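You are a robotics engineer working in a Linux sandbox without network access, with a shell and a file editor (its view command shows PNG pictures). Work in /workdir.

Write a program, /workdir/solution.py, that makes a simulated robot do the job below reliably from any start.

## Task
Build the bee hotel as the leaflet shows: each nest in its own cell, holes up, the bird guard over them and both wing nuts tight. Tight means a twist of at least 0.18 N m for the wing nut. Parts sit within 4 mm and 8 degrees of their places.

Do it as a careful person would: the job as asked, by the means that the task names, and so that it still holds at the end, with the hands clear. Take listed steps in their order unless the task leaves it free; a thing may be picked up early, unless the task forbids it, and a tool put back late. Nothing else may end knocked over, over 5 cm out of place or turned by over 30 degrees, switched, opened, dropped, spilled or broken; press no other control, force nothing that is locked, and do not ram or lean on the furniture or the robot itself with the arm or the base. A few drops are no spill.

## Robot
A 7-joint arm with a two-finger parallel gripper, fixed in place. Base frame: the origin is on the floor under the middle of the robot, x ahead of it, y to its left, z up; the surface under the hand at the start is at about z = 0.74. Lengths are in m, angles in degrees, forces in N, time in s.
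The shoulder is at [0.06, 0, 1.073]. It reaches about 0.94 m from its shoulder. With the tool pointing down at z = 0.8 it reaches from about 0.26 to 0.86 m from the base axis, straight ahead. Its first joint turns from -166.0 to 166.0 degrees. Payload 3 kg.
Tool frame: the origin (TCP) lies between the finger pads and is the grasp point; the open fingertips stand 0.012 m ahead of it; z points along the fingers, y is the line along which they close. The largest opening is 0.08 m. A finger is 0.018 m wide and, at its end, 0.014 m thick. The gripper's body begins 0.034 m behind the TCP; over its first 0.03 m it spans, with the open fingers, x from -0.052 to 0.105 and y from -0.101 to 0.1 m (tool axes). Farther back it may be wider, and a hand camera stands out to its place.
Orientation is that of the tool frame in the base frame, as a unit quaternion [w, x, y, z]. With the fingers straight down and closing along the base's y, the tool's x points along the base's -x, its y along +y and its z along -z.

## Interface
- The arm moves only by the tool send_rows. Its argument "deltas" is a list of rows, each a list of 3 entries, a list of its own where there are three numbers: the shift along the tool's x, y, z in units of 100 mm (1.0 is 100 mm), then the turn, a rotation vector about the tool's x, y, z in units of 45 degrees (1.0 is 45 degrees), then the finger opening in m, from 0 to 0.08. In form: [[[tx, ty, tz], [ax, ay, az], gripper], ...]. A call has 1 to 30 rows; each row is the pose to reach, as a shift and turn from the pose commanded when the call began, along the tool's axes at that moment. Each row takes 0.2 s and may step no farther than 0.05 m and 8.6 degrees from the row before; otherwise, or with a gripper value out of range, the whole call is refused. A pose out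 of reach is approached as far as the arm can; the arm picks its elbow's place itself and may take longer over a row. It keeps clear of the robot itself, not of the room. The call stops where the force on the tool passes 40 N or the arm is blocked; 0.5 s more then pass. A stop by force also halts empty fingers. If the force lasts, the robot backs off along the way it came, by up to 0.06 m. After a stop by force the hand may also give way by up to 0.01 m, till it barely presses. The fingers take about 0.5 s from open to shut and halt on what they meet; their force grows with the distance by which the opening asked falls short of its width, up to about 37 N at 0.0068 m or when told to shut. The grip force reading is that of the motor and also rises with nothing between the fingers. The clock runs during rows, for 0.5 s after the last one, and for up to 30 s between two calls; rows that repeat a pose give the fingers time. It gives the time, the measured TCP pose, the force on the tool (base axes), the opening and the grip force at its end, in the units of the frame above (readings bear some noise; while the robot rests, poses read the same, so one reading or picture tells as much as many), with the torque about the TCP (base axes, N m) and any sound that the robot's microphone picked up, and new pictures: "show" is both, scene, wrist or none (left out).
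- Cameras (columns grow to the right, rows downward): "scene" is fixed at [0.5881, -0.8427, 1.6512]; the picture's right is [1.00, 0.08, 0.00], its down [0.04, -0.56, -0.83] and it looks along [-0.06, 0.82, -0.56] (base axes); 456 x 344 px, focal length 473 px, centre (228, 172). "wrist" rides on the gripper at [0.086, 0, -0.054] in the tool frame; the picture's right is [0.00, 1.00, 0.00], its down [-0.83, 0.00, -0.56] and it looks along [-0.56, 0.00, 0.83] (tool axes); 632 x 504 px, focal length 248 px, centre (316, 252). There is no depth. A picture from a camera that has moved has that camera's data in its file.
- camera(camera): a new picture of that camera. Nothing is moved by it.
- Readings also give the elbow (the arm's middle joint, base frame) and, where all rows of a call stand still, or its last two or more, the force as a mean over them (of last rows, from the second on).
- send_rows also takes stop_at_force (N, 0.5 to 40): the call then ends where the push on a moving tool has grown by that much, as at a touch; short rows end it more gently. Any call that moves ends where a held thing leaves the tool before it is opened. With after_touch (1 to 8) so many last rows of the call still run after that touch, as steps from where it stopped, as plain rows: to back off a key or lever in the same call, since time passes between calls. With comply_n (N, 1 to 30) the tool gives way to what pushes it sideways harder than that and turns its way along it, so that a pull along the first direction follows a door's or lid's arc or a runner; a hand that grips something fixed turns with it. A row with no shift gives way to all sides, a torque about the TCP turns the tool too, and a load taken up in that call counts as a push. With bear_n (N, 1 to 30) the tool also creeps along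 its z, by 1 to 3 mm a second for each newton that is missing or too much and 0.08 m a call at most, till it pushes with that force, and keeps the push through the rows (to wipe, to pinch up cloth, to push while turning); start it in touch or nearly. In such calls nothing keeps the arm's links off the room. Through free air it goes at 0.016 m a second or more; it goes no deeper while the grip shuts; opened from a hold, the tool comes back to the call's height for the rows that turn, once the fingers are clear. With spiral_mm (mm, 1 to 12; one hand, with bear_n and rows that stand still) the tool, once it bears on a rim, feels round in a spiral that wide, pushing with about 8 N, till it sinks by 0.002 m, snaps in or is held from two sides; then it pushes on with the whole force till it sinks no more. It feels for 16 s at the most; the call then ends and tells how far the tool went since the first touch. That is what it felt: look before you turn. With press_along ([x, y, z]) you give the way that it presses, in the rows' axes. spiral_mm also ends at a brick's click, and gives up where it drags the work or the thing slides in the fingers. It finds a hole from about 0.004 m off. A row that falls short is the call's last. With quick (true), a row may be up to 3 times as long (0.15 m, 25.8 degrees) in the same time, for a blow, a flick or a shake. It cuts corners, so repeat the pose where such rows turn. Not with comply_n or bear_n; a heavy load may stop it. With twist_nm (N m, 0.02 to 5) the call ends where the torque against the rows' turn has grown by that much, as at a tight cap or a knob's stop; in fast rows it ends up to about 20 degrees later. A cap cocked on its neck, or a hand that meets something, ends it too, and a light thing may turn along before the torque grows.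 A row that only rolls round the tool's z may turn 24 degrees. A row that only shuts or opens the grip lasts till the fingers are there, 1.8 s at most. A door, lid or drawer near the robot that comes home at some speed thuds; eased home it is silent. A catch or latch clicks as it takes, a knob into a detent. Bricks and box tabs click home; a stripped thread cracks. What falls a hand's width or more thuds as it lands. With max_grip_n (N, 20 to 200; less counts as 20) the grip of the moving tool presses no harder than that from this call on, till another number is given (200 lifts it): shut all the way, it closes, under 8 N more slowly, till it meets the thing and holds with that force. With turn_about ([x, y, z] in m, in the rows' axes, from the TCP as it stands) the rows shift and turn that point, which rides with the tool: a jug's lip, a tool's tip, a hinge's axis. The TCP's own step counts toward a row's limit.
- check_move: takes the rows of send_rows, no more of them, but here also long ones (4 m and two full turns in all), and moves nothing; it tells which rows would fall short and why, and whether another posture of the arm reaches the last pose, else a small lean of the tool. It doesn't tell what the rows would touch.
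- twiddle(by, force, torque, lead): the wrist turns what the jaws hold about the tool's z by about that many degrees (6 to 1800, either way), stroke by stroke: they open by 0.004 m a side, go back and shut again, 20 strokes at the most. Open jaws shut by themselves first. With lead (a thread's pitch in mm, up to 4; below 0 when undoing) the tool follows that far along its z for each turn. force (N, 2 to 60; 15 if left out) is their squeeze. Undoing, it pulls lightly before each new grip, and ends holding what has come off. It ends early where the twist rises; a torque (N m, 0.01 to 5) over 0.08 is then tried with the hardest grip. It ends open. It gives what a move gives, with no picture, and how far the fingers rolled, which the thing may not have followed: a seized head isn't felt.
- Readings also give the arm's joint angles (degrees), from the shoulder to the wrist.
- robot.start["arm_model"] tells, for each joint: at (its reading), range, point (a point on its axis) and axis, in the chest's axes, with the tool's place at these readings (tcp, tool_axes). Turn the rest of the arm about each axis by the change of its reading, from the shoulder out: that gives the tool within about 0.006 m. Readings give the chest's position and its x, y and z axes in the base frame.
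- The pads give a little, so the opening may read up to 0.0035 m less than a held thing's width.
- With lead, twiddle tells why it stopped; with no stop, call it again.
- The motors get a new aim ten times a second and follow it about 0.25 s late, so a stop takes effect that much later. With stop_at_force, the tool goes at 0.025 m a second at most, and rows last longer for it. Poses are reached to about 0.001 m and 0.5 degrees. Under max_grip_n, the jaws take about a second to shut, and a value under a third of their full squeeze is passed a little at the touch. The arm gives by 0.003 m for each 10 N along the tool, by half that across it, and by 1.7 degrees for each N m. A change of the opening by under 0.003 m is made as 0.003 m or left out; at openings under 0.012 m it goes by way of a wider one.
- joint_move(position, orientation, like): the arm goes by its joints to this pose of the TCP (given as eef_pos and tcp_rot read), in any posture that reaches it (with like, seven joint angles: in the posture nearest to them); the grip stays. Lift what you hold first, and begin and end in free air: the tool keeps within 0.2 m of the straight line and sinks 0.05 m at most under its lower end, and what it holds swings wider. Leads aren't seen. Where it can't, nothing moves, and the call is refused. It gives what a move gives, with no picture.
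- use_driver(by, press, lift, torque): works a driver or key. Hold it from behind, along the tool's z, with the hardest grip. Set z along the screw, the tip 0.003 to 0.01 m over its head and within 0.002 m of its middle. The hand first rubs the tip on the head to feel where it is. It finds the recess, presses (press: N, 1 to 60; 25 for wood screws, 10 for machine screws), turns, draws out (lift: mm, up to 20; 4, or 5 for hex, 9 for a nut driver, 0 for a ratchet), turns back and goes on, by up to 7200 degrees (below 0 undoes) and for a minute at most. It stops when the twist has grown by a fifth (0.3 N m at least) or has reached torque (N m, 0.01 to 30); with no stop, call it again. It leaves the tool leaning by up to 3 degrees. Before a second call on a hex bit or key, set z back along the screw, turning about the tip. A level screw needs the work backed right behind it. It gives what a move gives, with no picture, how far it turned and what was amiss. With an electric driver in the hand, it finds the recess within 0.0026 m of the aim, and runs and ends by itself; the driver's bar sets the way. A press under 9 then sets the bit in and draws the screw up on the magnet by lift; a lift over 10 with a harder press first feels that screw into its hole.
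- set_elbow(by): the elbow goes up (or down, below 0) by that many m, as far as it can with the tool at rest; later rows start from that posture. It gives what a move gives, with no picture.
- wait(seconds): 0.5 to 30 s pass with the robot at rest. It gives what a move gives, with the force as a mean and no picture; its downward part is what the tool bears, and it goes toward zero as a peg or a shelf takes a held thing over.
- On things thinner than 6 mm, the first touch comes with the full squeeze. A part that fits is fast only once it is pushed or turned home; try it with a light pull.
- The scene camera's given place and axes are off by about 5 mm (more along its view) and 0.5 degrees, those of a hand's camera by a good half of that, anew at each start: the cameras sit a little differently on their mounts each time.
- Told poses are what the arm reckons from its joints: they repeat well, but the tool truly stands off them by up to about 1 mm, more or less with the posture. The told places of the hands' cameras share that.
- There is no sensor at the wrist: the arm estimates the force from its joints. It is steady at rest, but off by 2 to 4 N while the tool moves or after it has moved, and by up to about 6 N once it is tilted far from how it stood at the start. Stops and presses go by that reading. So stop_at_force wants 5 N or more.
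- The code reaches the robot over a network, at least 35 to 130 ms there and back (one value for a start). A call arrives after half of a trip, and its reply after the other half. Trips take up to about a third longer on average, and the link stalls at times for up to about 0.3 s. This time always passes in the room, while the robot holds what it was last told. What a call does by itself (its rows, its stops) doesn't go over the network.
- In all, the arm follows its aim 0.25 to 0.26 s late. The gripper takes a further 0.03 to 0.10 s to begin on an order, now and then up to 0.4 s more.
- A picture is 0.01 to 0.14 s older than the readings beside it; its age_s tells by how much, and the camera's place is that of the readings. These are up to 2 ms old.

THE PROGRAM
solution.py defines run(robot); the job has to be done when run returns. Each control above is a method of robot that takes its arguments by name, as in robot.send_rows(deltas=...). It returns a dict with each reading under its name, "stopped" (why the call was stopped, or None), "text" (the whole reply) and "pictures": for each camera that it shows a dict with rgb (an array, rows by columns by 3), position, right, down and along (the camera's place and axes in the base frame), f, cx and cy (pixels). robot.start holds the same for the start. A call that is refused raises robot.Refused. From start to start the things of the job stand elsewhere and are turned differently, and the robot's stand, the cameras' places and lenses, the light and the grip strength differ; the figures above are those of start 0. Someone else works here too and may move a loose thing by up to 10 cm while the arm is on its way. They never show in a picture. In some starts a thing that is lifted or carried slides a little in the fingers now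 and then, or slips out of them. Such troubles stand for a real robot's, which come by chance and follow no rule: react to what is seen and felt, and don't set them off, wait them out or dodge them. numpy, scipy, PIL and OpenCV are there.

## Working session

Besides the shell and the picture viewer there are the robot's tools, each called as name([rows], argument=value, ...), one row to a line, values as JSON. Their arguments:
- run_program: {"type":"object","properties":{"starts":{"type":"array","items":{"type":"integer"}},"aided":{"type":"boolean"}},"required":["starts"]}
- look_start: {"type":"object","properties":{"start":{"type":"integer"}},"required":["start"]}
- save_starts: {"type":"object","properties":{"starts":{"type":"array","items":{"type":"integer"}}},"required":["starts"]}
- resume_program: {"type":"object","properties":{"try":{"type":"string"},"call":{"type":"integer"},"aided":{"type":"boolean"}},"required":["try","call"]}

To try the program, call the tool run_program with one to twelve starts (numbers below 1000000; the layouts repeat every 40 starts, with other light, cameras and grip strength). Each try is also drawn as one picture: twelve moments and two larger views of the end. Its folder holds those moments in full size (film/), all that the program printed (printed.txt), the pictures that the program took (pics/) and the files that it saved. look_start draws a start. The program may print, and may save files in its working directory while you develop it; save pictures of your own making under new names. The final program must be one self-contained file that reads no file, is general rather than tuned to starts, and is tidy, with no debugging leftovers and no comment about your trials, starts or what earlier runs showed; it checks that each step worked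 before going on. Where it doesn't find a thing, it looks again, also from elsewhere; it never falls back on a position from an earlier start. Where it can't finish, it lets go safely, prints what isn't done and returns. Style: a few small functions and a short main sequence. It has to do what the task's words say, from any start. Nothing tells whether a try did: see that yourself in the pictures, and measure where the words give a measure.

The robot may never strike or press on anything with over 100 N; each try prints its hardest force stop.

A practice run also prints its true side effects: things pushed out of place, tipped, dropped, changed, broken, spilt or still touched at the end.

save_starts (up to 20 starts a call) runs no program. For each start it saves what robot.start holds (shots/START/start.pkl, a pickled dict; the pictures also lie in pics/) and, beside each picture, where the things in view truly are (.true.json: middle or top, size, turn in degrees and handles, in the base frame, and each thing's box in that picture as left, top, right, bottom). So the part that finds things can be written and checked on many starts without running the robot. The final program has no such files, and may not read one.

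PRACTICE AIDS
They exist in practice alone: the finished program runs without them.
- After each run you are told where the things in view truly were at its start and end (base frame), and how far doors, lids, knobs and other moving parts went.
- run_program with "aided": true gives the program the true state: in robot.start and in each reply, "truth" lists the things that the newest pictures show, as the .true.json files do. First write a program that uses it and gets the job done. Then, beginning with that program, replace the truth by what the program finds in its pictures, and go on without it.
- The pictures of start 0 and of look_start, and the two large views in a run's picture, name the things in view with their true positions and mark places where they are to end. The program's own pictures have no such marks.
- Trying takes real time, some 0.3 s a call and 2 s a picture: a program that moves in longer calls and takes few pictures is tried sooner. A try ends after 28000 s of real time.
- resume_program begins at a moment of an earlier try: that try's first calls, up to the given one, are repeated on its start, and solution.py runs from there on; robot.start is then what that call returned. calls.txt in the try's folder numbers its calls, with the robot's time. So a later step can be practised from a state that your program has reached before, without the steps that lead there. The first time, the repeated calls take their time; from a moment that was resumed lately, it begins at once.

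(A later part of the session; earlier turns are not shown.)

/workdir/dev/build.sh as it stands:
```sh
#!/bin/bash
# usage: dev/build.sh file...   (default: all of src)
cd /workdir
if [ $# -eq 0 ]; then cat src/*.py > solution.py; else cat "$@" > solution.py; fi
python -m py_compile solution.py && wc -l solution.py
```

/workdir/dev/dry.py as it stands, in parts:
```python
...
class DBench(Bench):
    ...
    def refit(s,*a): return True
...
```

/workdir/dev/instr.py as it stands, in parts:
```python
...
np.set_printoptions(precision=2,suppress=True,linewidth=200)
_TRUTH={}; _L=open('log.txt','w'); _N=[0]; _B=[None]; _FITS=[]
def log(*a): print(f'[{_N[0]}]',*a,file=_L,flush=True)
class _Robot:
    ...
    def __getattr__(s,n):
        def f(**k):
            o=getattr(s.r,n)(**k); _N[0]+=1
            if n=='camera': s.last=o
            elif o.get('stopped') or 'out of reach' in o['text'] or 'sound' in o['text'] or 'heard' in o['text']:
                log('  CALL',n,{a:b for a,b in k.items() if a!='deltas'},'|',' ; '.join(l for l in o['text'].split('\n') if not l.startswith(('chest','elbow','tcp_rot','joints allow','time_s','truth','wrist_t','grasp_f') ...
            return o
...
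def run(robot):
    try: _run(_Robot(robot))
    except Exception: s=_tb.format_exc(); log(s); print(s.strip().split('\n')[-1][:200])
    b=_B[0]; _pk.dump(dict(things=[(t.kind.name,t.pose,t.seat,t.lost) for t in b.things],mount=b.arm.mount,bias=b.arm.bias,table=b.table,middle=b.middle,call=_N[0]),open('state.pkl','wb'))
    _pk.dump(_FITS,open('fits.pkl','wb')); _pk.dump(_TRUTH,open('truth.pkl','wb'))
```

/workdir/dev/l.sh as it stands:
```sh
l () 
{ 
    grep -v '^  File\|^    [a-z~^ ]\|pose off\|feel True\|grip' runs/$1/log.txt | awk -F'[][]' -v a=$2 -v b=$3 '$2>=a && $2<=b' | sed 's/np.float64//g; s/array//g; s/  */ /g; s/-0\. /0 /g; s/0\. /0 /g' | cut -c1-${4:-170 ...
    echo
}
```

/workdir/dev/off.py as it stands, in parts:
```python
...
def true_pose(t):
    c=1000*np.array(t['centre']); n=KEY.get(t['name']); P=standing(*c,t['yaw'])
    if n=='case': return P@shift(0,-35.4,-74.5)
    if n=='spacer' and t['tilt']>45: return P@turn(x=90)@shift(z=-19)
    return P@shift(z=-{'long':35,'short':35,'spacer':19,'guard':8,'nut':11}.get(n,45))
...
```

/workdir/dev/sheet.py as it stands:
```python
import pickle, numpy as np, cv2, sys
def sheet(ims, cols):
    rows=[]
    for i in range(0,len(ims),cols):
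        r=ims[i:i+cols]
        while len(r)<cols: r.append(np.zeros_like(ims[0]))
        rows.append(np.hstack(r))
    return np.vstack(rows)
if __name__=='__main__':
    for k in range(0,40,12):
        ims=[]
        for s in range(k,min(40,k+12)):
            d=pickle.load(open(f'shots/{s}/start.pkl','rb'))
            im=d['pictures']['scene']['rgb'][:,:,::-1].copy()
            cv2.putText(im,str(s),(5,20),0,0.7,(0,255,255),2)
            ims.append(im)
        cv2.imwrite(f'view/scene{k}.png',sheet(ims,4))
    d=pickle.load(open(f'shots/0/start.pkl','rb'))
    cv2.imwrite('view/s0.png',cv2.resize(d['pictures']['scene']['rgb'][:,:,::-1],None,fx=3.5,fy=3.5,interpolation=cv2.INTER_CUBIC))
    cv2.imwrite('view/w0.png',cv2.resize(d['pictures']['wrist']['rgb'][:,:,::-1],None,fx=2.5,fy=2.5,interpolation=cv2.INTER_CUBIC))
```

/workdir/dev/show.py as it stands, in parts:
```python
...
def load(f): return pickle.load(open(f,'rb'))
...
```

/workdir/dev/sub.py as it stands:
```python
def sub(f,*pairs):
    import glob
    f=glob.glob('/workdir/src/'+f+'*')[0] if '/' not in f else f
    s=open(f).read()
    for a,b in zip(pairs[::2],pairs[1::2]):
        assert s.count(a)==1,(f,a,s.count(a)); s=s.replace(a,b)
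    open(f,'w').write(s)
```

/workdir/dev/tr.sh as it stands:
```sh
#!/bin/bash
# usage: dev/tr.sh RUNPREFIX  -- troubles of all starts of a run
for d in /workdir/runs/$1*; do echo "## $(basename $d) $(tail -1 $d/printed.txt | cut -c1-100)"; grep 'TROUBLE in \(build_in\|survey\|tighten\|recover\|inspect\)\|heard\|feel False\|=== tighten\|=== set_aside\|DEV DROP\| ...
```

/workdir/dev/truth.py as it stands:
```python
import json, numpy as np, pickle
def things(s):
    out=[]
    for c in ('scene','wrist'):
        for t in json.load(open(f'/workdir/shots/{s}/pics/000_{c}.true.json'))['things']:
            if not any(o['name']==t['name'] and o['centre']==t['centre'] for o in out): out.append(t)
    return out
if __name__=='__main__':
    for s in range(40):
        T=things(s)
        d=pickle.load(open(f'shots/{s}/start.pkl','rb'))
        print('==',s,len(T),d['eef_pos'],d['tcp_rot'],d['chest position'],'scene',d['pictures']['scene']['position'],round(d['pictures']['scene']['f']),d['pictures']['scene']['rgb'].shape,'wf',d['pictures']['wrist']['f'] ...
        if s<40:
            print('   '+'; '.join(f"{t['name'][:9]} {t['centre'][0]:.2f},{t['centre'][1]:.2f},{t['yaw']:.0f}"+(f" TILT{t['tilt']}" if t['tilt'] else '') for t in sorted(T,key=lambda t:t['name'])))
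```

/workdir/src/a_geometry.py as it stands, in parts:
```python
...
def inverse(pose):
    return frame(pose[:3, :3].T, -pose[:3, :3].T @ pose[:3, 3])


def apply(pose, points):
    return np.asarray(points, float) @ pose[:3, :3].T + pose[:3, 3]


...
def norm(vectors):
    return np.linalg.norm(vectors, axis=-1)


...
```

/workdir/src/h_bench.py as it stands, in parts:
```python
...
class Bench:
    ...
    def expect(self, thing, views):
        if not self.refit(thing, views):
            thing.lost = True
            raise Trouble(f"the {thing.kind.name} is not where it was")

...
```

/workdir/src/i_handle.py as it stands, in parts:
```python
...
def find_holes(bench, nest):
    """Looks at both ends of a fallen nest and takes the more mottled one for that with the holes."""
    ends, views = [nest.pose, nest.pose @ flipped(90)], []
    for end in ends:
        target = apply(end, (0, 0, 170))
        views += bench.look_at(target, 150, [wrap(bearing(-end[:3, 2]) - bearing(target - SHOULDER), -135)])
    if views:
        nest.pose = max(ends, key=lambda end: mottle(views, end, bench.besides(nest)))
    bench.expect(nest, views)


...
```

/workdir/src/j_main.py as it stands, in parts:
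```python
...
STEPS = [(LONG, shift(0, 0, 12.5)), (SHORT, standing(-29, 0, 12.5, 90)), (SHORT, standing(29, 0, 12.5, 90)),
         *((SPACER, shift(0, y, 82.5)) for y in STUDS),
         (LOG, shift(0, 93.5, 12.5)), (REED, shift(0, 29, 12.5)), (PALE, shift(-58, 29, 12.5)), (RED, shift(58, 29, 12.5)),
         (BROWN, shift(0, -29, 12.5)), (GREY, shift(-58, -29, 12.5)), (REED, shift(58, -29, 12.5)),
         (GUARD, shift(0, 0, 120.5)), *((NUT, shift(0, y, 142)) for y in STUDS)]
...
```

```bash
cd /workdir && dev/tr.sh 028 110 30; cat > dev/endcheck.py <<'E'
"""True end positions in the case frame, from the aided truth."""
import sys; sys.path.insert(0,'/workdir/dev')
from off import *
for d in sorted(glob.glob(f'/workdir/runs/{sys.argv[1]}*')):
    T=pickle.load(open(d+'/truth.pkl','rb'))
    if not T: continue
    out=[]; worst=0
    for k,(kind,seat) in enumerate(STEPS):
        best=None
        for n in sorted(T)[::-1]:
            c=[x for x in T[n] if x['name'].endswith('case')]
            if not c: continue
            C=true_pose(c[0]); xs=[x for x in T[n] if x['name'].endswith(kind.name)]
            es=[(apply(inverse(C),1000*np.array(x['centre']))[:2]-seat[:2,3],x['tilt']) for x in xs]
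            es=[e for e in es if norm(e[0])<15]
            if es: best=es[0]; break
        out.append(f'{kind.name[:3]} {norm(best[0]):.1f}'+(f'/t{best[1]}' if best[1] else '') if best else kind.name[:3]+' ?')
    print(d[-7:],'; '.join(out))
E
python dev/endcheck.py 028; grep -h 'lined up' runs/028*/log.txt | awk '{print $5}' | sort -n | uniq -c | tr '\n' ' '
```

```text
## 028_start22 The bee hotel is built and both wing nuts are tight.
[343] tighten True z=135.9 t=568.5 |[433] tighten True z=136.1 t=730.6 |
## 028_start23 The bee hotel is built and both wing nuts are tight.
[117] aside spacer True fallen False (2.1s)|[119]  the spacer is not where it was|[168]  the reed bundle is not where it was|[384] tighten True z=134.6 t=687.0 |[468] tighten True z=135.4 t=851.9 |
## 028_start24 The bee hotel is built and both wing nuts are tight.
[143] heard: thud ; stopped in row 9: the held thing left the tool; is now the measured one|[143]  a part slipped out of the fingers|[160]  a part slipped out of the fingers|[262]  the reed bundle is not where it was|[275]  the reed bundle is not where it was|[303] feel False left [-0.48 0.15 5.8 ] |[313] aside reed bundle True fallen False (4.3s)|[440] tighten True z=135.1 t=763.5 |[455] feel False left [-0.59 0.08 -0.43] |[525] tighten True z=136.0 t=928.7 |
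## 028_start25 The bee hotel is built and both wing nuts are tight.
[247]  the bird guard is not where it was|[394] tighten True z=133.8 t=680.0 |[499] tighten True z=134.6 t=878.0 |
## 028_start26 The bee hotel is built and both wing nuts are tight.
[176]  the arm did not arrive (out of reach)|[179] unwound [23.0, -10.0, 0.9, 122.6, 0.0, 67.6, -45.1] |[194] heard: thud ; stopped in row 5: the held thing left the tool; is now the measured one|[194]  a part slipped out of the fingers|[212]  a part slipped out of the fingers|[403] tighten True z=134.8 t=678.2 |[483] tighten True z=134.8 t=833.1 |
## 028_start27 The bee hotel is built and both wing nuts are tight.
[100]  the spacer is not where it was|[364] tighten True z=134.9 t=613.8 |[450] tighten True z=136.1 t=771.8 |
## 028_start28 The bee hotel is built and both wing nuts are tight.
[104] CALL send_rows {} | eef_pos: [0.5415, 0.4188, 0.7728] ; ft_force: [0.4, -0.2, 0.6] ; mean force: [-1.5, |[118]  the nest log is not where it was|[349] tighten True z=134.6 t=607.8 |[446] tighten True z=136.6 t=791.0 |
## 028_start29 The bee hotel is built and both wing nuts are tight.
[31] lost ['reed bundle'] |[298]  the case is not where it was|[375] tighten True z=136.2 t=628.7 |[391] feel False left [-0.09 -0.14 -0.59] |[456] tighten True z=135.4 t=785.6 |
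start22 lon 0.6; sho 0.7; sho 0.6; spa 0.3; spa 0.5; nes 0.9; ree 1.6; pal 1.2; red 0.7; bro 1.4; gre 1.9; ree 1.1; bir 0.6; win 0.3; win 0.5
start23 lon 0.3; sho 1.7; sho 0.6; spa 0.3; spa 1.1/t180; nes 1.7; ree 1.7; pal 1.3; red 0.2; bro 2.0; gre 1.7; ree 1.6; bir 0.3; win 1.3; win 0.3
start24 lon 0.4; sho 0.9; sho 0.8; spa 0.3; spa 0.8; nes 1.0; ree 1.4; pal 0.7; red 1.3; bro 0.8; gre 0.7; ree 2.6; bir 0.9; win 0.3; win 0.8
start25 lon 0.8; sho 0.7; sho 1.0; spa 0.8; spa 0.7; nes 2.4; ree 1.8; pal 0.8; red 1.1; bro 1.0; gre 1.2; ree 0.6; bir 0.4; win 0.8; win 0.4
start26 lon 0.4; sho 0.3; sho 0.2; spa 0.7; spa 0.7; nes 1.0; ree 1.8; pal 0.8; red 0.7; bro 0.8; gre 1.0; ree 0.7; bir 0.4; win 0.3; win 0.7
start27 lon 0.3; sho 0.6; sho 0.7; spa 1.1; spa 0.3/t180; nes 0.8; ree 1.4; pal 0.8; red 1.0; bro 1.2; gre 1.5; ree 2.6; bir 0.3; win 0.3; win 0.7
start28 lon 0.2; sho 1.0; sho 1.2; spa 0.9; spa 1.4; nes 0.6; ree 1.5; pal 0.2; red 1.2; bro 0.9; gre 0.6; ree 0.6; bir 0.9; win 0.6; win 0.6
start29 lon 0.6; sho 0.7; sho 0.6; spa 0.9; spa 0.5; nes 1.4; ree 1.5; pal 1.4; red 0.6; bro 1.5; gre 0.7; ree 0.5; bir 0.6; win 0.3; win 0.6
     97 1       8 3       6 19       4 21       6 23       2 25 
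```

```bash
cd /workdir && source dev/l.sh; l 028_start28 98 108 400; l 028_start26 170 180 330; l 028_start24 250 330 150; grep -h 'lined up rise \(19\|2\)' runs/028*/log.txt | sed 's/  */ /g' | cut -c1-120 | head -20
```

```text
[98] fit spacer 0.84 [ 0.02 -0.38 -0.28 0 0 0 ] [98]
[101] fit spacer 0.88 [-0.41 0.22 -0.88 0 0 0 ] [101]
[101] fit spacer 0.87 [ 0.09 0.35 -0.41 0 0 0 ] [101, 98]
[104] CALL send_rows {} | eef_pos: [0.5415, 0.4188, 0.7728] ; ft_force: [0.4, -0.2, 0.6] ; mean force: [-1.5, -0.53, 1.56] ; opening: 0.0117 ; j: [36.7, 41.4, 4.3, 105.4, -5.2, 33.3, -45.9] ; stops so far: 1, the hardest at 40 N ; stopped in row 1: the force on the tool passed its limit at 40 N (the readings are from after the stop); is now the measured
[107] TRUE held spacer err(tool) [ 0.82 0.59 -1.29] tilt 0 believed 0.0
[107] fit spacer hand 0.92 [ 0.36 0.13 -0.13 -0.01 0.15 0 ] [107]
[107] fit spacer hand 0.92 [ 0.57 0.12 -0.26 -0.01 0.06 0.01] [107]
[107] fit case 0.95 [ 0.39 0.23 0 0 0 -0.03] [107]

[173] fit pale nest block 0.88 [-0.62 0.24 -0.76 -0.14 -0.42 0 ] [173]
[173] fit pale nest block 0.87 [-0.78 0.32 -0.85 -0.12 -0.21 0.09] [173]
[173] === build_in pale nest block True t=292.9 
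[173] plan red nest block [832.85 23.79 825. 1.3 -14.94 4.97] g [ 0 0 85.] w 50 goal [466.22 17.53 752.5 ] up 1.0 
[175] fit red nest block 0.92 [ 0.69 0.73 0 0 0 0.03] [175]
[176] CALL send_rows {} | eef_pos: [0.8041, 0.3285, 0.9168] ; ft_force: [-1.8, -0.6, -1.0] ; opening: 0.0798 ; j: [163.7, -88.6, -89.7, 66.7, -96.3, 74.4, 25.6] ; out of reach, approached as far as the arm can: row 3 (row 3: joint 1 at its end (1 is at the shoulder); short by 0.012 m and 1.0 degrees)
[176] TROUBLE in build_in : the arm did not arrive (out of reach)
[179] unwound [23.0, -10.0, 0.9, 122.6, 0.0, 67.6, -45.1] 

[251] TRUE held grey nest block err(tool) [ 1.92 0.04 -1.6 ] tilt 0 believed 0.0
[251] fit grey nest block hand 0.71 [ 0.47 0.05 -0.13 0.28 0.6 -0.07] [251]
[251] fit grey nest block hand 0.66 [ 0.44 -0.03 -0.14 0.29 0.73 0.21] [251]
[251] fit case 0.93 [-0.01 -0.12 0 0 0 0.06] [251]
[252] lined up rise 19 [593.3 2.31 916.38 0 0 0.38] in case [-58. -29. 12.5 0 0 -90 ] 
[256] fit grey nest block 0.91 [-0.09 0.27 -0.96 -0.29 0.25 -1.01] [256]
[256] fit grey nest block 0.91 [-0.18 0.36 -0.96 -0.18 0.34 -0.97] [256]
[256] === build_in grey nest block True t=431.6 
[262] mottle 0.594 
[262] mottle 0.111 
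[262] fit reed bundle 0.50 [-2.34 -2.58 0 0 0 0.46] [259, 262]
[262] TROUBLE in set_aside : the reed bundle is not where it was
[262] TROUBLE in build_in : the reed bundle is not where it was
[270] fit case 0.89 [ 0.54 0.53 0 0 0 -0.11] [266, 268, 270]
[270] fit reed bundle 0.59 [-0.56 -0.25 0 0 0 0.66] [266, 268, 270]
[270] reviewed [423.24 88.68 849.27] lost [] 
[270] === recovered 
[275] mottle 0.582 
[275] mottle 0.068 
[275] fit reed bundle 0.42 [-0.13 0.09 0 0 0 -0.82] [272, 275]
[275] TROUBLE in set_aside : the reed bundle is not where it was
[275] TROUBLE in build_in : the reed bundle is not where it was
[283] fit case 0.87 [-0.01 -0.17 0 0 0 0 ] [279, 281, 283]
[283] fit reed bundle 0.60 [-0.32 -0.99 0 0 0 -0.14] [279, 281, 283]
[283] reviewed [423.3 89.08 850.12] lost [] 
[283] === recovered 
[288] mottle 0.599 
[288] mottle 0.054 
[288] fit reed bundle 0.48 [-0.12 0.3 0 0 0 -0.52] [285, 288]
[288] plan reed bundle NONE 
[288] plan reed bundle [483.8 24.94 765. -38.05 30.41 37.43] g [ 0 0 85.] w 50 goal [430 36. 740.] up 1.0 (2.5s)
[290] fit reed bundle 0.58 [-0.05 -0.67 0 0 0 0.75] [290]
[292] fit reed bundle 0.60 [ 1.23 2.48 0 0 0 -0.16] [292]
[292] fit reed bundle 0.61 [-0.03 -0.3 0 0 0 -0.05] [292, 290]
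[299] TRUE held reed bundle err(tool) [3.07 4.61 6.93] tilt 6 believed 0.0
[299] fit reed bundle hand 0.08 [-0.48 0.01 -0.5 -0.09 -0.08 0.09] [299]
[299] fit reed bundle hand 0.17 [-1.38 0.21 -0.14 -0.61 7.8 0.76] [299]
[301] TRUE held reed bundle err(tool) [3.03 4.26 6.34] tilt 6 believed 0.0
[301] fit reed bundle hand 0.02 [ 0.27 0.21 0.33 -0.18 -0.06 0.18] [301]
[301] fit reed bundle hand 0.33 [ 0.55 0.25 8.78 -2.05 9.01 2.47] [301]
[302] lined up rise 1 [430 36. 831. 38.97 -22.5 60 ] in case [183.28 203.73 0 0 0 2.94] 
[303] CALL send_rows {'stop_at_force': 8.0} | eef_pos: [0.4074, 0.2529, 0.8318] ; ft_force: [3.2, 1.9, 0.6] ; opening: 0.0465 ; j: [65.2, 14.8, -38.5,
[303] feel False left [-0.48 0.15 5.8 ] 
[307] TRUE held reed bundle err(tool) [1.85 1.67 5.52] tilt 1 believed 0.0
[307] fit reed bundle hand 0.44 [-0.28 0.38 2.49 -0.93 -0.92 0.9 ] [307]
[307] fit reed bundle hand 0.70 [-1.31 0.01 4.63 -1.12 0.5 1.13] [307]
[309] TRUE held reed bundle err(tool) [2.7 0.89 1.11] tilt 0 believed 0.0
[309] fit reed bundle hand 0.68 [-0.06 -0.04 -0.12 -0.03 -0.07 0.04] [309]
[309] fit reed bundle hand 0.68 [-0.04 -0.03 -0.17 -0.02 -0.15 0.03] [309]
[310] lined up rise 1 [427.84 35.52 833.36 38.88 -23.48 61.17] in case [183.28 203.73 0 0 0 2.94] 
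[313] === set_aside reed bundle True fallen False (4.3s)
[313] === build_in reed bundle False t=544.3 (4.3s)
[313] plan reed bundle [430 36. 825. 0 0 45.] g [ 0 0 85.] w 50 goal [603.44 13.42 752.5 ] up 1.0 (3.0s)
[315] fit reed bundle 0.76 [ 0.97 -0.04 0 0 0 0 ] [315]
[317] fit reed bundle 0.71 [-0.3 0.48 0 0 0 0 ] [317]
[317] fit reed bundle 0.74 [ 0.05 -0.21 0 0 0 0 ] [317, 315]
[323] TRUE held reed bundle err(tool) [1.67 1.38 0.01] tilt 0 believed 0.0
[323] fit reed bundle hand 0.76 [ 0 -0.12 -1.48 -0.4 0.41 0 ] [323]
[323] fit reed bundle hand 0.75 [-0.98 -0.18 -1.84 -0.46 1.37 0.03] [323]
[323] fit case 0.87 [-0.2 -0.25 0 0 0 0.14] [323]
[325] TRUE held reed bundle err(tool) [0.7 0.59 0.88] tilt 1 believed 0.0
[325] fit reed bundle hand 0.67 [-0.68 -0.06 -0.49 -0.05 0.68 0 ] [325]
[325] fit reed bundle hand 0.70 [-0.88 -0.09 -0.43 -0.09 0.94 0.01] [325]
[325] fit case 0.87 [-0.11 -0.22 0 0 0 0.02] [325]
[327] TRUE held reed bundle err(tool) [1.98 0.87 1.71] tilt 1 believed 0.0
[327] fit reed bundle hand 0.62 [-0.16 -0.03 -0.09 -0.05 0.19 0 ] [327]
[327] fit reed bundle hand 0.50 [-1.04 -0.31 1.32 -0.71 2.63 0.11] [327]
[327] fit case 0.85 [-0.1 0.06 0 0 0 -0.06] [327]
[328] lined up rise 23 [602.18 13.36 913.79 0 0 49.81] in case [ 58. -29. 12.5 0 0 -30 ] 

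[216] lined up rise 19 [516.18 -23.76 916.51 -0. -0. 67.66] in case [-58. -29. 12.5 0. 0. 180. ] 
[234] lined up rise 25 [484.72 -36.3 910.36 14.59 -6.22 65.12] in case [ 58. -29. 12.5 0. -0. 165. ] 
[114] lined up rise 23 [661.72 3.15 794.18 36.35 -32.65 47.2 ] in case [ -57.53 -576.02 -0. 0. -0. 13.83] 
[260] lined up rise 23 [606.8 54.41 915.45 -4.56 -13.12 -19.26] in case [-58. -29. 12.5 0. 0. 0. ] 
[278] lined up rise 23 [716.84 51.35 913.01 0. -0. 43.74] in case [ 58. -29. 12.5 0. 0. 60. ] 
[252] lined up rise 19 [593.3 2.31 916.38 -0. -0. 0.38] in case [-58. -29. 12.5 -0. -0. -90. ] 
[328] lined up rise 23 [602.18 13.36 913.79 0. -0. 49.81] in case [ 58. -29. 12.5 0. 0. -30. ] 
[220] lined up rise 19 [571.35 44.62 916.81 -0. 0. 1.93] in case [-58. -29. 12.5 0. 0. 0. ] 
[238] lined up rise 23 [686.28 45.04 910.67 0. -0. 76.88] in case [ 58. -29. 12.5 -0. -0. 75. ] 
[275] lined up rise 19 [497.26 2.39 916.97 0. 0. 84.64] in case [-58. -29. 12.5 0. 0. 0. ] 
[292] lined up rise 21 [520.06 15.21 910.12 -6.15 12.32 27.02] in case [ 58. -29. 12.5 0. 0. -45. ] 
[235] lined up rise 19 [565.62 56.41 917.08 -0. 0. 88.57] in case [-58. -29. 12.5 0. 0. 0. ] 
[252] lined up rise 21 [578.95 68.04 911.82 -0. -0. 47.05] in case [ 58. -29. 12.5 -0. 0. -30. ] 
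[196] lined up rise 23 [678.87 58.71 915.34 35.25 -9.31 75.16] in case [58. 29. 12.5 0. -0. 90. ] 
[232] lined up rise 25 [552.56 56.05 912.75 14.05 -3.43 77.15] in case [-58. -29. 12.5 0. 0. 90. ] 
[249] lined up rise 21 [665.62 53.82 911.17 0. -0. 34.75] in case [ 58. -29. 12.5 0. -0. 45. ] 
[242] lined up rise 19 [577.27 3.44 916.23 0. 0. 81.83] in case [-58. -29. 12.5 0. 0. 0. ] 
[259] lined up rise 21 [603.29 14.38 914.51 -12.97 26.19 26.25] in case [ 58. -29. 12.5 -0. 0. -45. ] 
```

```bash
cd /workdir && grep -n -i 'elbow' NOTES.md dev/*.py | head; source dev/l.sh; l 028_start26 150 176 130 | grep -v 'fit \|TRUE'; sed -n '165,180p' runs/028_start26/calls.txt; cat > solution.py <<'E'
def run(robot):
    s=robot.start; print(s['joint angles'],s['elbow'],s['eef_pos'],s['tcp_rot'])
    for k in range(2):
        r=robot.set_elbow(by=0.4); print(r['text'])
E
```

```text
dev/instr.py:15:                log('  CALL',n,{a:b for a,b in k.items() if a!='deltas'},'|',' ; '.join(l for l in o['text'].split('\n') if not l.startswith(('chest','elbow','tcp_rot','joints allow','time_s','truth','wrist_t','grasp_f'))).replace('the commanded pose','').replace('joint angles','j')[:330])
dev/instr.py:18:_KEYS={'stopped','text','time_s','eef_pos','tcp_rot','ft_force','wrist_torque','opening','grasp_force','joint angles','elbow','chest position','chest axes','pictures','mean force',"joints allow a turn about the tool's z of",'truth'}
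[151] lined up rise 3 [449.14 10.46 976.31 0 0 16.82] in case [ 0 29. 12.5 0 0 -60 ] 
[156] === build_in reed bundle True t=266.6 
[156] plan pale nest block [417.58 35.97 825. 0 0 72.5 ] g [ 0 0 85.] w 50 goal [439.84 3.21 752.5 ] up 1.0 
[169] lined up rise 1 [440.31 3.14 916.39 0 0 84.39] in case [-58. 29. 12.5 0 0 0 ] 
[173] === build_in pale nest block True t=292.9 
[173] plan red nest block [832.85 23.79 825. 1.3 -14.94 4.97] g [ 0 0 85.] w 50 goal [466.22 17.53 752.5 ] up 1.0 
[176] CALL send_rows {} | eef_pos: [0.8041, 0.3285, 0.9168] ; ft_force: [-1.8, -0.6, -1.0] ; opening: 0.0798 ; j: [163.7, -88.6, -
[176] TROUBLE in build_in : the arm did not arrive (out of reach)

165 283.3 s send_rows
166 283.4 s camera
167 285.1 s send_rows
168 285.1 s camera
169 286.4 s send_rows
170 290.2 s send_rows
171 291.3 s send_rows
172 292.9 s send_rows
173 292.9 s camera
174 297.4 s send_rows
175 297.5 s camera
176 298.8 s send_rows
177 299.8 s send_rows
178 300.9 s send_rows
179 305.6 s joint_move
180 308.5 s send_rows
```

resume_program(try="028_start26", call=175)

```text
start 26: the program ran to its end; ended at 299 s after 2 calls; force stops 0; side effects: none; picture: runs/029_start26/film.png
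truly, at the start (base frame, m): bee hotel case middle [0.495, 0.083, 0.814], turned 87.0 degrees; long divider middle [0.484, -0.195, 0.79], turned -93.0 degrees; short divider middle [0.423, -0.164, 0.79], turned -93.0 degrees; spacer middle [0.383, -0.066, 0.759], turned -176.0 degrees; short divider middle [0.365, -0.161, 0.79], turned -93.0 degrees; spacer middle [0.562, -0.237, 0.762], turned 118.0 degrees; pale nest block middle [0.398, 0.246, 0.785], turned 18.0 degrees; reed bundle middle [0.461, 0.531, 0.785], turned -1.0 degrees; red nest block middle [0.822, 0.336, 0.785], turned 29.0 degrees; grey nest block middle [0.454, 0.404, 0.785], turned 52.0 degrees; brown nest block middle [0.568, 0.282, 0.785], turned -149.0 degrees; reed bundle middle [0.33, 0.144, 0.785], turned -149.0 degrees; nest log middle [0.485, 0.303, 0.785], turned -163.0 degrees; bird guard middle [0.612, -0.191, 0.748], turned -97.0 degrees; wing nut middle [0.416, -0.32, 0.772], turned -93.0 degrees; wing nut middle [0.358, -0.317, 0.772], turned -93.0 degrees
truly, at the end (base frame, m): bee hotel case middle [0.495, 0.083, 0.814], turned 87.0 degrees; long divider middle [0.53, 0.081, 0.788], turned -93.0 degrees; short divider middle [0.532, 0.11, 0.788], turned 177.0 degrees; spacer middle [0.591, 0.078, 0.842], turned 151.0 degrees; short divider middle [0.529, 0.052, 0.788], turned 177.0 degrees; spacer middle [0.47, 0.084, 0.842], turned 170.0 degrees; pale nest block middle [0.498, 0.024, 0.798], turned -2.0 degrees; reed bundle middle [0.502, 0.081, 0.798], turned -78.0 degrees; red nest block middle [0.822, 0.336, 0.785], turned 29.0 degrees; brown nest block middle [0.568, 0.282, 0.785], turned -149.0 degrees; reed bundle middle [0.33, 0.144, 0.785], turned -149.0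 degrees; nest log middle [0.436, 0.086, 0.798], turned 114.0 degrees; bird guard middle [0.612, -0.191, 0.748], turned -97.0 degrees; wing nut middle [0.416, -0.32, 0.772], turned -93.0 degrees; wing nut middle [0.358, -0.317, 0.772], turned -93.0 degrees; leaflet middle [0.839, -0.013, 0.873], turned -86.0 degrees
[163.7, -67.5, -112.8, 73.1, -70.5, 58.7, 28.5] [0.373, -0.012, 1.1648] [0.7937, 0.3252, 0.947] [0.169, -0.204, 0.963, 0.038]
time_s: 298.4
eef_pos: [0.7937, 0.3252, 0.9473]
tcp_rot: [0.169, -0.204, 0.963, 0.038]
ft_force: [0.8, -0.1, -1.2]
wrist_torque: [0.07, 0.43, 0.1]
opening: 0.0798
grasp_force: 0.0
joint angles: [163.7, -67.4, -112.8, 73.1, -70.5, 58.7, 28.5]
elbow: [0.373, -0.012, 1.1648]
out of reach, approached as far as the arm can: row 1
chest position: [-0.0001, -0.0001, 1.0728]
chest axes: [[1.0, 0.0, 0.0], [0.0, 1.0, 0.0], [0.0, 0.0, 1.0]]
time_s: 299.3
eef_pos: [0.7937, 0.3252, 0.9473]
tcp_rot: [0.169, -0.204, 0.963, 0.038]
ft_force: [0.9, -0.1, -1.4]
wrist_torque: [0.09, 0.43, 0.11]
opening: 0.0798
grasp_force: 0.0
joint angles: [163.7, -67.4, -112.8, 73.1, -70.5, 58.7, 28.5]
elbow: [0.373, -0.012, 1.1648]
out of reach, approached as far as the arm can: row 1
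chest position: [-0.0001, -0.0001, 1.0728]
chest axes: [[1.0, 0.0, 0.0], [0.0, 1.0, 0.0], [0.0, 0.0, 1.0]]
```

```bash
cd /workdir && python - <<'E'
import sys; sys.path.insert(0,'dev')
from sub import sub
sub('dev/instr.py',"            if n=='camera': s.last=o\n","            if 'joint angles' in o: _J.append((_N[0],n,o['joint angles'],o['eef_pos'],o['elbow']))\n            if n=='camera': s.last=o\n",
 "_FITS=[]\n","_FITS=[]; _J=[]\n", "_pk.dump(_FITS,open('fits.pkl','wb'));","_pk.dump(_J,open('joints.pkl','wb')); _pk.dump(_FITS,open('fits.pkl','wb'));")
sub('i_',"    bench.expect(nest, views)\n","        bench.refit(nest, views)\n")
E
dev/build.sh src/*.py dev/instr.py
```

```text
1470 solution.py
```

run_program(starts=[30,32,34,36,37,38,39,66], aided=true)

```text
start 30: the program ran to its end; ended at 846 s after 472 calls; force stops 0; side effects: none; picture: runs/030_start30/film.png
truly, at the start (base frame, m): bee hotel case middle [0.639, 0.266, 0.814], turned -134.0 degrees; long divider middle [0.744, 0.042, 0.79], turned -39.0 degrees; short divider middle [0.683, 0.011, 0.79], turned -39.0 degrees; spacer middle [0.842, 0.043, 0.759], turned -167.0 degrees; short divider middle [0.647, -0.034, 0.79], turned -39.0 degrees; spacer middle [0.788, -0.214, 0.759], turned -157.0 degrees; pale nest block middle [0.486, 0.094, 0.785], turned 37.0 degrees; reed bundle middle [0.3, 0.39, 0.785], turned -147.0 degrees; red nest block middle [0.203, 0.449, 0.785], turned -144.0 degrees; grey nest block middle [0.534, 0.599, 0.785], turned -175.0 degrees; brown nest block middle [0.212, 0.584, 0.785], turned 6.0 degrees; reed bundle middle [0.493, 0.358, 0.785], turned 32.0 degrees; nest log middle [0.567, 0.478, 0.785], turned -118.0 degrees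; bird guard middle [0.865, 0.124, 0.748], turned 136.0 degrees; wing nut middle [0.805, -0.086, 0.772], turned -39.0 degrees; wing nut middle [0.769, -0.131, 0.772], turned -39.0 degrees
truly, at the end (base frame, m): bee hotel case middle [0.638, 0.265, 0.814], turned -134.0 degrees; long divider middle [0.613, 0.29, 0.788], turned 46.0 degrees; short divider middle [0.633, 0.311, 0.788], turned 136.0 degrees; short divider middle [0.593, 0.27, 0.788], turned 136.0 degrees; spacer middle [0.656, 0.247, 0.842], turned -126.0 degrees; pale nest block middle [0.673, 0.311, 0.798], turned 46.0 degrees; reed bundle middle [0.634, 0.269, 0.798], turned -146.0 degrees; red nest block middle [0.592, 0.229, 0.798], turned 136.0 degrees; grey nest block middle [0.632, 0.352, 0.798], turned 46.0 degrees; brown nest block middle [0.592, 0.311, 0.798], turned -134.0 degrees; reed bundle middle [0.552, 0.267, 0.798], turned 47.0 degrees; nest log middle [0.681, 0.224, 0.798], turned -102.0 degrees; bird guard middle [0.612, 0.29, 0.869], turned -134.0 degrees; wing nut middle [0.569, 0.333, 0.888], turned 17.0 degrees; wing nut middle [0.656, 0.247, 0.888], turned -15.0 degrees; leaflet middle [0.814, 0.442, 0.873], turned -45.0 degrees
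The bee hotel is built and both wing nuts are tight.

start 32: the program ran to its end; ended at 813 s after 456 calls; force stops 0; side effects: none; picture: runs/030_start32/film.png
truly, at the start (base frame, m): bee hotel case middle [0.474, 0.403, 0.814], turned -45.0 degrees; long divider middle [0.608, 0.171, 0.79], turned -42.0 degrees; short divider middle [0.546, 0.143, 0.79], turned -42.0 degrees; spacer middle [0.334, 0.278, 0.759], turned -158.0 degrees; short divider middle [0.508, 0.099, 0.79], turned -42.0 degrees; spacer middle [0.808, 0.215, 0.759], turned 77.0 degrees; pale nest block middle [0.355, 0.526, 0.785], turned -114.0 degrees; reed bundle middle [0.126, 0.52, 0.785], turned -102.0 degrees; red nest block middle [0.264, 0.604, 0.785], turned -53.0 degrees; grey nest block middle [0.257, 0.806, 0.785], turned -10.0 degrees; brown nest block middle [0.427, 0.602, 0.785], turned 123.0 degrees; reed bundle middle [0.225, 0.408, 0.785], turned -143.0 degrees; nest log middle [0.347, 0.67, 0.785], turned 29.0 degrees; bird guard middle [0.73, 0.3, 0.748], turned 130.0 degrees; wing nut middle [0.663, 0.039, 0.772], turned -42.0 degrees; wing nut middle [0.625, -0.004, 0.772], turned -42.0 degrees
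truly, at the end (base frame, m): bee hotel case middle [0.474, 0.403, 0.814], turned -45.0 degrees; long divider middle [0.449, 0.378, 0.788], turned -45.0 degrees; short divider middle [0.47, 0.358, 0.788], turned -135.0 degrees; short divider middle [0.429, 0.399, 0.788], turned -135.0 degrees; pale nest block middle [0.429, 0.439, 0.798], turned -135.0 degrees; reed bundle middle [0.47, 0.315, 0.798], turned -162.0 degrees; red nest block middle [0.511, 0.357, 0.798], turned -45.0 degrees; grey nest block middle [0.388, 0.398, 0.798], turned 46.0 degrees; brown nest block middle [0.429, 0.357, 0.798], turned 45.0 degrees; reed bundle middle [0.47, 0.4, 0.798], turned -67.0 degrees; nest log middle [0.515, 0.443, 0.798], turned -1.0 degrees; bird guard middle [0.449, 0.378, 0.869], turned 135.0 degrees; wing nut middle [0.492, 0.421, 0.888], turned 97.0 degrees; wing nut middle [0.406, 0.335, 0.888], turned 104.0 degrees; leaflet middle [0.704, 0.606, 0.873], turned -46.0 degrees; divider board middle [0.59, 0.104, 0.754], turned -41.0 degrees
The bee hotel is built and both wing nuts are tight.

start 34: the program ran to its end; ended at 811 s after 466 calls; force stops 0; side effects: none; picture: runs/030_start34/film.png
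truly, at the start (base frame, m): bee hotel case middle [0.415, 0.351, 0.814], turned -35.0 degrees; long divider middle [0.585, 0.103, 0.79], turned -45.0 degrees; short divider middle [0.522, 0.079, 0.79], turned -45.0 degrees; spacer middle [0.583, 0.305, 0.759], turned -4.0 degrees; short divider middle [0.481, 0.038, 0.79], turned -45.0 degrees; spacer middle [0.649, 0.22, 0.762], turned 169.0 degrees; pale nest block middle [0.303, 0.206, 0.785], turned -27.0 degrees; reed bundle middle [0.199, 0.583, 0.785], turned -138.0 degrees; red nest block middle [0.323, 0.658, 0.785], turned -120.0 degrees; grey nest block middle [0.145, 0.496, 0.785], turned 96.0 degrees; brown nest block middle [0.2, 0.693, 0.785], turned 30.0 degrees; reed bundle middle [0.498, 0.515, 0.785], turned -133.0 degrees; nest log middle [0.22, 0.424, 0.785], turned 18.0 degrees; bird guard middle [0.713, 0.194, 0.748], turned -52.0 degrees; wing nut middle [0.633, -0.031, 0.772], turned -45.0 degrees; wing nut middle [0.592, -0.072, 0.772], turned -45.0 degrees
truly, at the end (base frame, m): bee hotel case middle [0.414, 0.351, 0.814], turned -35.0 degrees; long divider middle [0.394, 0.322, 0.788], turned -35.0 degrees; short divider middle [0.418, 0.306, 0.788], turned -125.0 degrees; spacer middle [0.36, 0.272, 0.842], turned -56.0 degrees; short divider middle [0.371, 0.339, 0.788], turned -125.0 degrees; spacer middle [0.429, 0.372, 0.842], turned -164.0 degrees; pale nest block middle [0.364, 0.378, 0.798], turned 55.0 degrees; reed bundle middle [0.413, 0.346, 0.798], turned -53.0 degrees; red nest block middle [0.459, 0.312, 0.798], turned -125.0 degrees; grey nest block middle [0.331, 0.332, 0.798], turned 55.0 degrees; brown nest block middle [0.379, 0.299, 0.798], turned -35.0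 degrees; reed bundle middle [0.427, 0.265, 0.798], turned -108.0 degrees; nest log middle [0.446, 0.398, 0.798], turned -7.0 degrees; bird guard middle [0.395, 0.322, 0.869], turned -35.0 degrees; wing nut middle [0.359, 0.272, 0.888], turned 117.0 degrees; wing nut middle [0.429, 0.372, 0.888], turned 116.0 degrees
The bee hotel is built and both wing nuts are tight.

start 36: the program ran to its end; ended at 824 s after 469 calls; force stops 0; side effects: none; picture: runs/030_start36/film.png
truly, at the start (base frame, m): bee hotel case middle [0.394, 0.487, 0.814], turned -39.0 degrees; long divider middle [0.555, 0.202, 0.79], turned -45.0 degrees; short divider middle [0.491, 0.178, 0.79], turned -45.0 degrees; spacer middle [0.494, 0.351, 0.759], turned -87.0 degrees; short divider middle [0.451, 0.137, 0.79], turned -45.0 degrees; spacer middle [0.634, 0.119, 0.774], turned -178.0 degrees; pale nest block middle [0.261, 0.726, 0.785], turned 114.0 degrees; reed bundle middle [0.071, 0.542, 0.785], turned 85.0 degrees; red nest block middle [0.176, 0.61, 0.785], turned -42.0 degrees; grey nest block middle [0.016, 0.748, 0.785], turned 3.0 degrees; brown nest block middle [0.119, 0.706, 0.785], turned 103.0 degrees; reed bundle middle [0.319, 0.275, 0.785], turned 128.0 degrees; nest log middle [0.191, 0.447, 0.785], turned -105.0 degrees; bird guard middle [0.663, 0.333, 0.748], turned -53.0 degrees; wing nut middle [0.602, 0.068, 0.772], turned -45.0 degrees; wing nut middle [0.561, 0.027, 0.772], turned -45.0 degrees
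truly, at the end (base frame, m): bee hotel case middle [0.394, 0.487, 0.814], turned -39.0 degrees; long divider middle [0.372, 0.46, 0.788], turned -39.0 degrees; short divider middle [0.394, 0.442, 0.788], turned -130.0 degrees; spacer middle [0.333, 0.413, 0.842], turned -109.0 degrees; short divider middle [0.349, 0.478, 0.788], turned -129.0 degrees; spacer middle [0.41, 0.507, 0.842], turned -154.0 degrees; pale nest block middle [0.347, 0.519, 0.798], turned 140.0 degrees; reed bundle middle [0.391, 0.482, 0.798], turned 150.0 degrees; red nest block middle [0.435, 0.445, 0.798], turned -39.0 degrees; grey nest block middle [0.31, 0.474, 0.798], turned -39.0 degrees; brown nest block middle [0.353, 0.437, 0.798], turned 50.0 degrees; reed bundle middle [0.398, 0.4, 0.798], turned 77.0 degrees; nest log middle [0.431, 0.531, 0.798], turned -149.0 degrees; bird guard middle [0.372, 0.46, 0.869], turned -40.0 degrees; wing nut middle [0.41, 0.507, 0.888], turned -66.0 degrees; wing nut middle [0.333, 0.413, 0.888], turned -69.0 degrees
The bee hotel is built and both wing nuts are tight.

start 37: the program ran to its end; ended at 844 s after 494 calls; force stops 0; side effects: none; picture: runs/030_start37/film.png
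truly, at the start (base frame, m): bee hotel case middle [0.466, 0.394, 0.814], turned -126.0 degrees; long divider middle [0.564, 0.132, 0.79], turned -46.0 degrees; short divider middle [0.5, 0.109, 0.79], turned -46.0 degrees; spacer middle [0.628, 0.273, 0.762], turned -69.0 degrees; short divider middle [0.458, 0.069, 0.79], turned -46.0 degrees; spacer middle [0.605, 0.247, 0.75], turned 24.0 degrees; pale nest block middle [0.356, 0.222, 0.785], turned 179.0 degrees; reed bundle middle [0.196, 0.451, 0.785], turned -164.0 degrees; red nest block middle [0.215, 0.609, 0.785], turned 32.0 degrees; grey nest block middle [0.184, 0.744, 0.785], turned 7.0 degrees; brown nest block middle [0.344, 0.557, 0.785], turned 156.0 degrees; reed bundle middle [0.109, 0.404, 0.785], turned -45.0 degrees; nest log middle [0.052, 0.6, 0.785], turned -97.0 degrees; bird guard middle [0.678, 0.217, 0.748], turned -60.0 degrees; wing nut middle [0.608, -0.003, 0.772], turned -46.0 degrees; wing nut middle [0.567, -0.043, 0.772], turned -46.0 degrees
truly, at the end (base frame, m): bee hotel case middle [0.466, 0.394, 0.814], turned -126.0 degrees; long divider middle [0.437, 0.415, 0.788], turned -126.0 degrees; short divider middle [0.42, 0.392, 0.788], turned -36.0 degrees; short divider middle [0.454, 0.439, 0.788], turned -36.0 degrees; spacer middle [0.486, 0.379, 0.842], turned -13.0 degrees; pale nest block middle [0.493, 0.445, 0.798], turned 144.0 degrees; reed bundle middle [0.461, 0.396, 0.798], turned -170.0 degrees; red nest block middle [0.426, 0.351, 0.798], turned -36.0 degrees; grey nest block middle [0.447, 0.479, 0.798], turned -36.0 degrees; brown nest block middle [0.413, 0.432, 0.798], turned 54.0 degrees; reed bundle middle [0.381, 0.386, 0.798], turned -100.0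 degrees; nest log middle [0.514, 0.36, 0.798], turned -124.0 degrees; bird guard middle [0.437, 0.415, 0.869], turned 54.0 degrees; wing nut middle [0.388, 0.451, 0.888], turned -155.0 degrees; wing nut middle [0.486, 0.379, 0.888], turned 17.0 degrees; leaflet middle [0.592, 0.639, 0.873], turned -44.0 degrees
The bee hotel is built and both wing nuts are tight.

start 38: the program ran to its end; ended at 484 s after 255 calls; force stops 0; side effects: none; picture: runs/030_start38/film.png
truly, at the start (base frame, m): bee hotel case middle [0.455, 0.548, 0.814], turned -62.0 degrees; long divider middle [0.579, 0.27, 0.79], turned -45.0 degrees; short divider middle [0.515, 0.247, 0.79], turned -45.0 degrees; spacer middle [0.742, 0.356, 0.762], turned -70.0 degrees; short divider middle [0.474, 0.206, 0.79], turned -45.0 degrees; spacer middle [0.615, 0.393, 0.759], turned 94.0 degrees; pale nest block middle [0.392, 0.32, 0.785], turned -44.0 degrees; reed bundle middle [0.142, 0.724, 0.785], turned 172.0 degrees; red nest block middle [0.338, 0.778, 0.785], turned -86.0 degrees; grey nest block middle [0.294, 0.434, 0.785], turned -43.0 degrees; brown nest block middle [0.267, 0.724, 0.785], turned -14.0 degrees; reed bundle middle [0.204, 0.587, 0.785], turned 24.0 degrees; nest log middle [-0.009, 0.807, 0.785], turned -108.0 degrees; bird guard middle [0.704, 0.335, 0.748], turned -39.0 degrees; wing nut middle [0.625, 0.136, 0.772], turned -45.0 degrees; wing nut middle [0.584, 0.095, 0.772], turned -45.0 degrees
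truly, at the end (base frame, m): bee hotel case middle [0.455, 0.548, 0.814], turned -62.0 degrees; long divider middle [0.423, 0.531, 0.788], turned -62.0 degrees; short divider middle [0.714, 0.01, 0.775], turned 150.0 degrees; spacer middle [0.742, 0.356, 0.762], turned -70.0 degrees; short divider middle [0.481, 0.213, 0.79], turned -46.0 degrees; spacer middle [0.615, 0.393, 0.759], turned 94.0 degrees; pale nest block middle [0.392, 0.32, 0.785], turned -44.0 degrees; red nest block middle [0.338, 0.778, 0.785], turned -86.0 degrees; brown nest block middle [0.267, 0.724, 0.785], turned -14.0 degrees; bird guard middle [0.704, 0.335, 0.748], turned -39.0 degrees; wing nut middle [0.628, 0.139, 0.772], turned -46.0 degrees; wing nut middle [0.586, 0.099, 0.772], turned -47.0 degrees; divider board middle [0.561, 0.21, 0.754], turned -46.0 degrees
Not finished: the short divider does not sit in the fingers as it should. Not built in: short divider, short divider, bird guard, nest log, pale nest block, red nest block, grey nest block, brown nest block, reed bundle, reed bundle, wing nut, wing nut, spacer, spacer.

start 39: the program ran to its end; ended at 791 s after 452 calls; force stops 0; side effects: none; picture: runs/030_start39/film.png
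truly, at the start (base frame, m): bee hotel case middle [0.334, 0.465, 0.814], turned -47.0 degrees; long divider middle [0.478, 0.199, 0.79], turned -44.0 degrees; short divider middle [0.415, 0.174, 0.79], turned -44.0 degrees; spacer middle [0.609, 0.344, 0.75], turned 45.0 degrees; short divider middle [0.375, 0.133, 0.79], turned -44.0 degrees; spacer middle [0.55, 0.106, 0.774], turned 45.0 degrees; pale nest block middle [0.016, 0.69, 0.785], turned -80.0 degrees; reed bundle middle [-0.034, 0.604, 0.785], turned 20.0 degrees; red nest block middle [0.225, 0.706, 0.785], turned 169.0 degrees; grey nest block middle [0.121, 0.554, 0.785], turned -36.0 degrees; brown nest block middle [0.43, 0.598, 0.785], turned -145.0 degrees; reed bundle middle [0.296, 0.249, 0.785], turned 96.0 degrees; nest log middle [0.133, 0.405, 0.785], turned 105.0 degrees; bird guard middle [0.59, 0.371, 0.748], turned 136.0 degrees; wing nut middle [0.527, 0.065, 0.772], turned -44.0 degrees; wing nut middle [0.486, 0.024, 0.772], turned -44.0 degrees
truly, at the end (base frame, m): bee hotel case middle [0.334, 0.464, 0.814], turned -47.0 degrees; long divider middle [0.308, 0.44, 0.788], turned -47.0 degrees; short divider middle [0.328, 0.42, 0.788], turned -137.0 degrees; spacer middle [0.352, 0.482, 0.842], turned 20.0 degrees; short divider middle [0.289, 0.462, 0.788], turned -137.0 degrees; spacer middle [0.263, 0.399, 0.842], turned 80.0 degrees; pale nest block middle [0.29, 0.503, 0.798], turned -47.0 degrees; reed bundle middle [0.33, 0.46, 0.798], turned 93.0 degrees; red nest block middle [0.369, 0.417, 0.798], turned -137.0 degrees; grey nest block middle [0.248, 0.463, 0.798], turned -48.0 degrees; brown nest block middle [0.288, 0.421, 0.798], turned 133.0 degrees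; reed bundle middle [0.326, 0.38, 0.798], turned 79.0 degrees; nest log middle [0.376, 0.503, 0.798], turned 48.0 degrees; bird guard middle [0.308, 0.441, 0.869], turned 133.0 degrees; wing nut middle [0.352, 0.482, 0.888], turned -78.0 degrees; wing nut middle [0.263, 0.399, 0.888], turned -74.0 degrees
The bee hotel is built and both wing nuts are tight.

start 66: the program ran to its end; ended at 818 s after 449 calls; force stops 0; side effects: none; picture: runs/030_start66/film.png
truly, at the start (base frame, m): bee hotel case middle [0.495, 0.083, 0.814], turned 87.0 degrees; long divider middle [0.484, -0.195, 0.79], turned -93.0 degrees; short divider middle [0.423, -0.164, 0.79], turned -93.0 degrees; spacer middle [0.383, -0.066, 0.759], turned -176.0 degrees; short divider middle [0.365, -0.161, 0.79], turned -93.0 degrees; spacer middle [0.562, -0.237, 0.762], turned 118.0 degrees; pale nest block middle [0.398, 0.246, 0.785], turned 18.0 degrees; reed bundle middle [0.461, 0.531, 0.785], turned -1.0 degrees; red nest block middle [0.822, 0.336, 0.785], turned 29.0 degrees; grey nest block middle [0.454, 0.404, 0.785], turned 52.0 degrees; brown nest block middle [0.568, 0.282, 0.785], turned -149.0 degrees; reed bundle middle [0.33, 0.144, 0.785], turned -149.0 degrees; nest log middle [0.485, 0.303, 0.785], turned -163.0 degrees; bird guard middle [0.612, -0.191, 0.748], turned -97.0 degrees; wing nut middle [0.416, -0.32, 0.772], turned -93.0 degrees; wing nut middle [0.358, -0.317, 0.772], turned -93.0 degrees
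truly, at the end (base frame, m): bee hotel case middle [0.495, 0.082, 0.814], turned 88.0 degrees; long divider middle [0.53, 0.08, 0.788], turned -92.0 degrees; short divider middle [0.529, 0.051, 0.788], turned 178.0 degrees; short divider middle [0.532, 0.109, 0.788], turned 178.0 degrees; spacer middle [0.469, 0.083, 0.842], turned 166.0 degrees; pale nest block middle [0.5, 0.023, 0.798], turned -2.0 degrees; reed bundle middle [0.501, 0.081, 0.798], turned -79.0 degrees; red nest block middle [0.505, 0.14, 0.798], turned 87.0 degrees; grey nest block middle [0.556, 0.021, 0.798], turned 88.0 degrees; brown nest block middle [0.559, 0.078, 0.798], turned -2.0 degrees; reed bundle middle [0.562, 0.138, 0.798], turned -168.0 degrees; nest log middle [0.438, 0.084, 0.798], turned 114.0 degrees; bird guard middle [0.53, 0.08, 0.869], turned -92.0 degrees; wing nut middle [0.469, 0.083, 0.888], turned -118.0 degrees; wing nut middle [0.591, 0.078, 0.888], turned -113.0 degrees; divider board middle [0.42, -0.222, 0.754], turned -93.0 degrees
The bee hotel is built and both wing nuts are tight.
```

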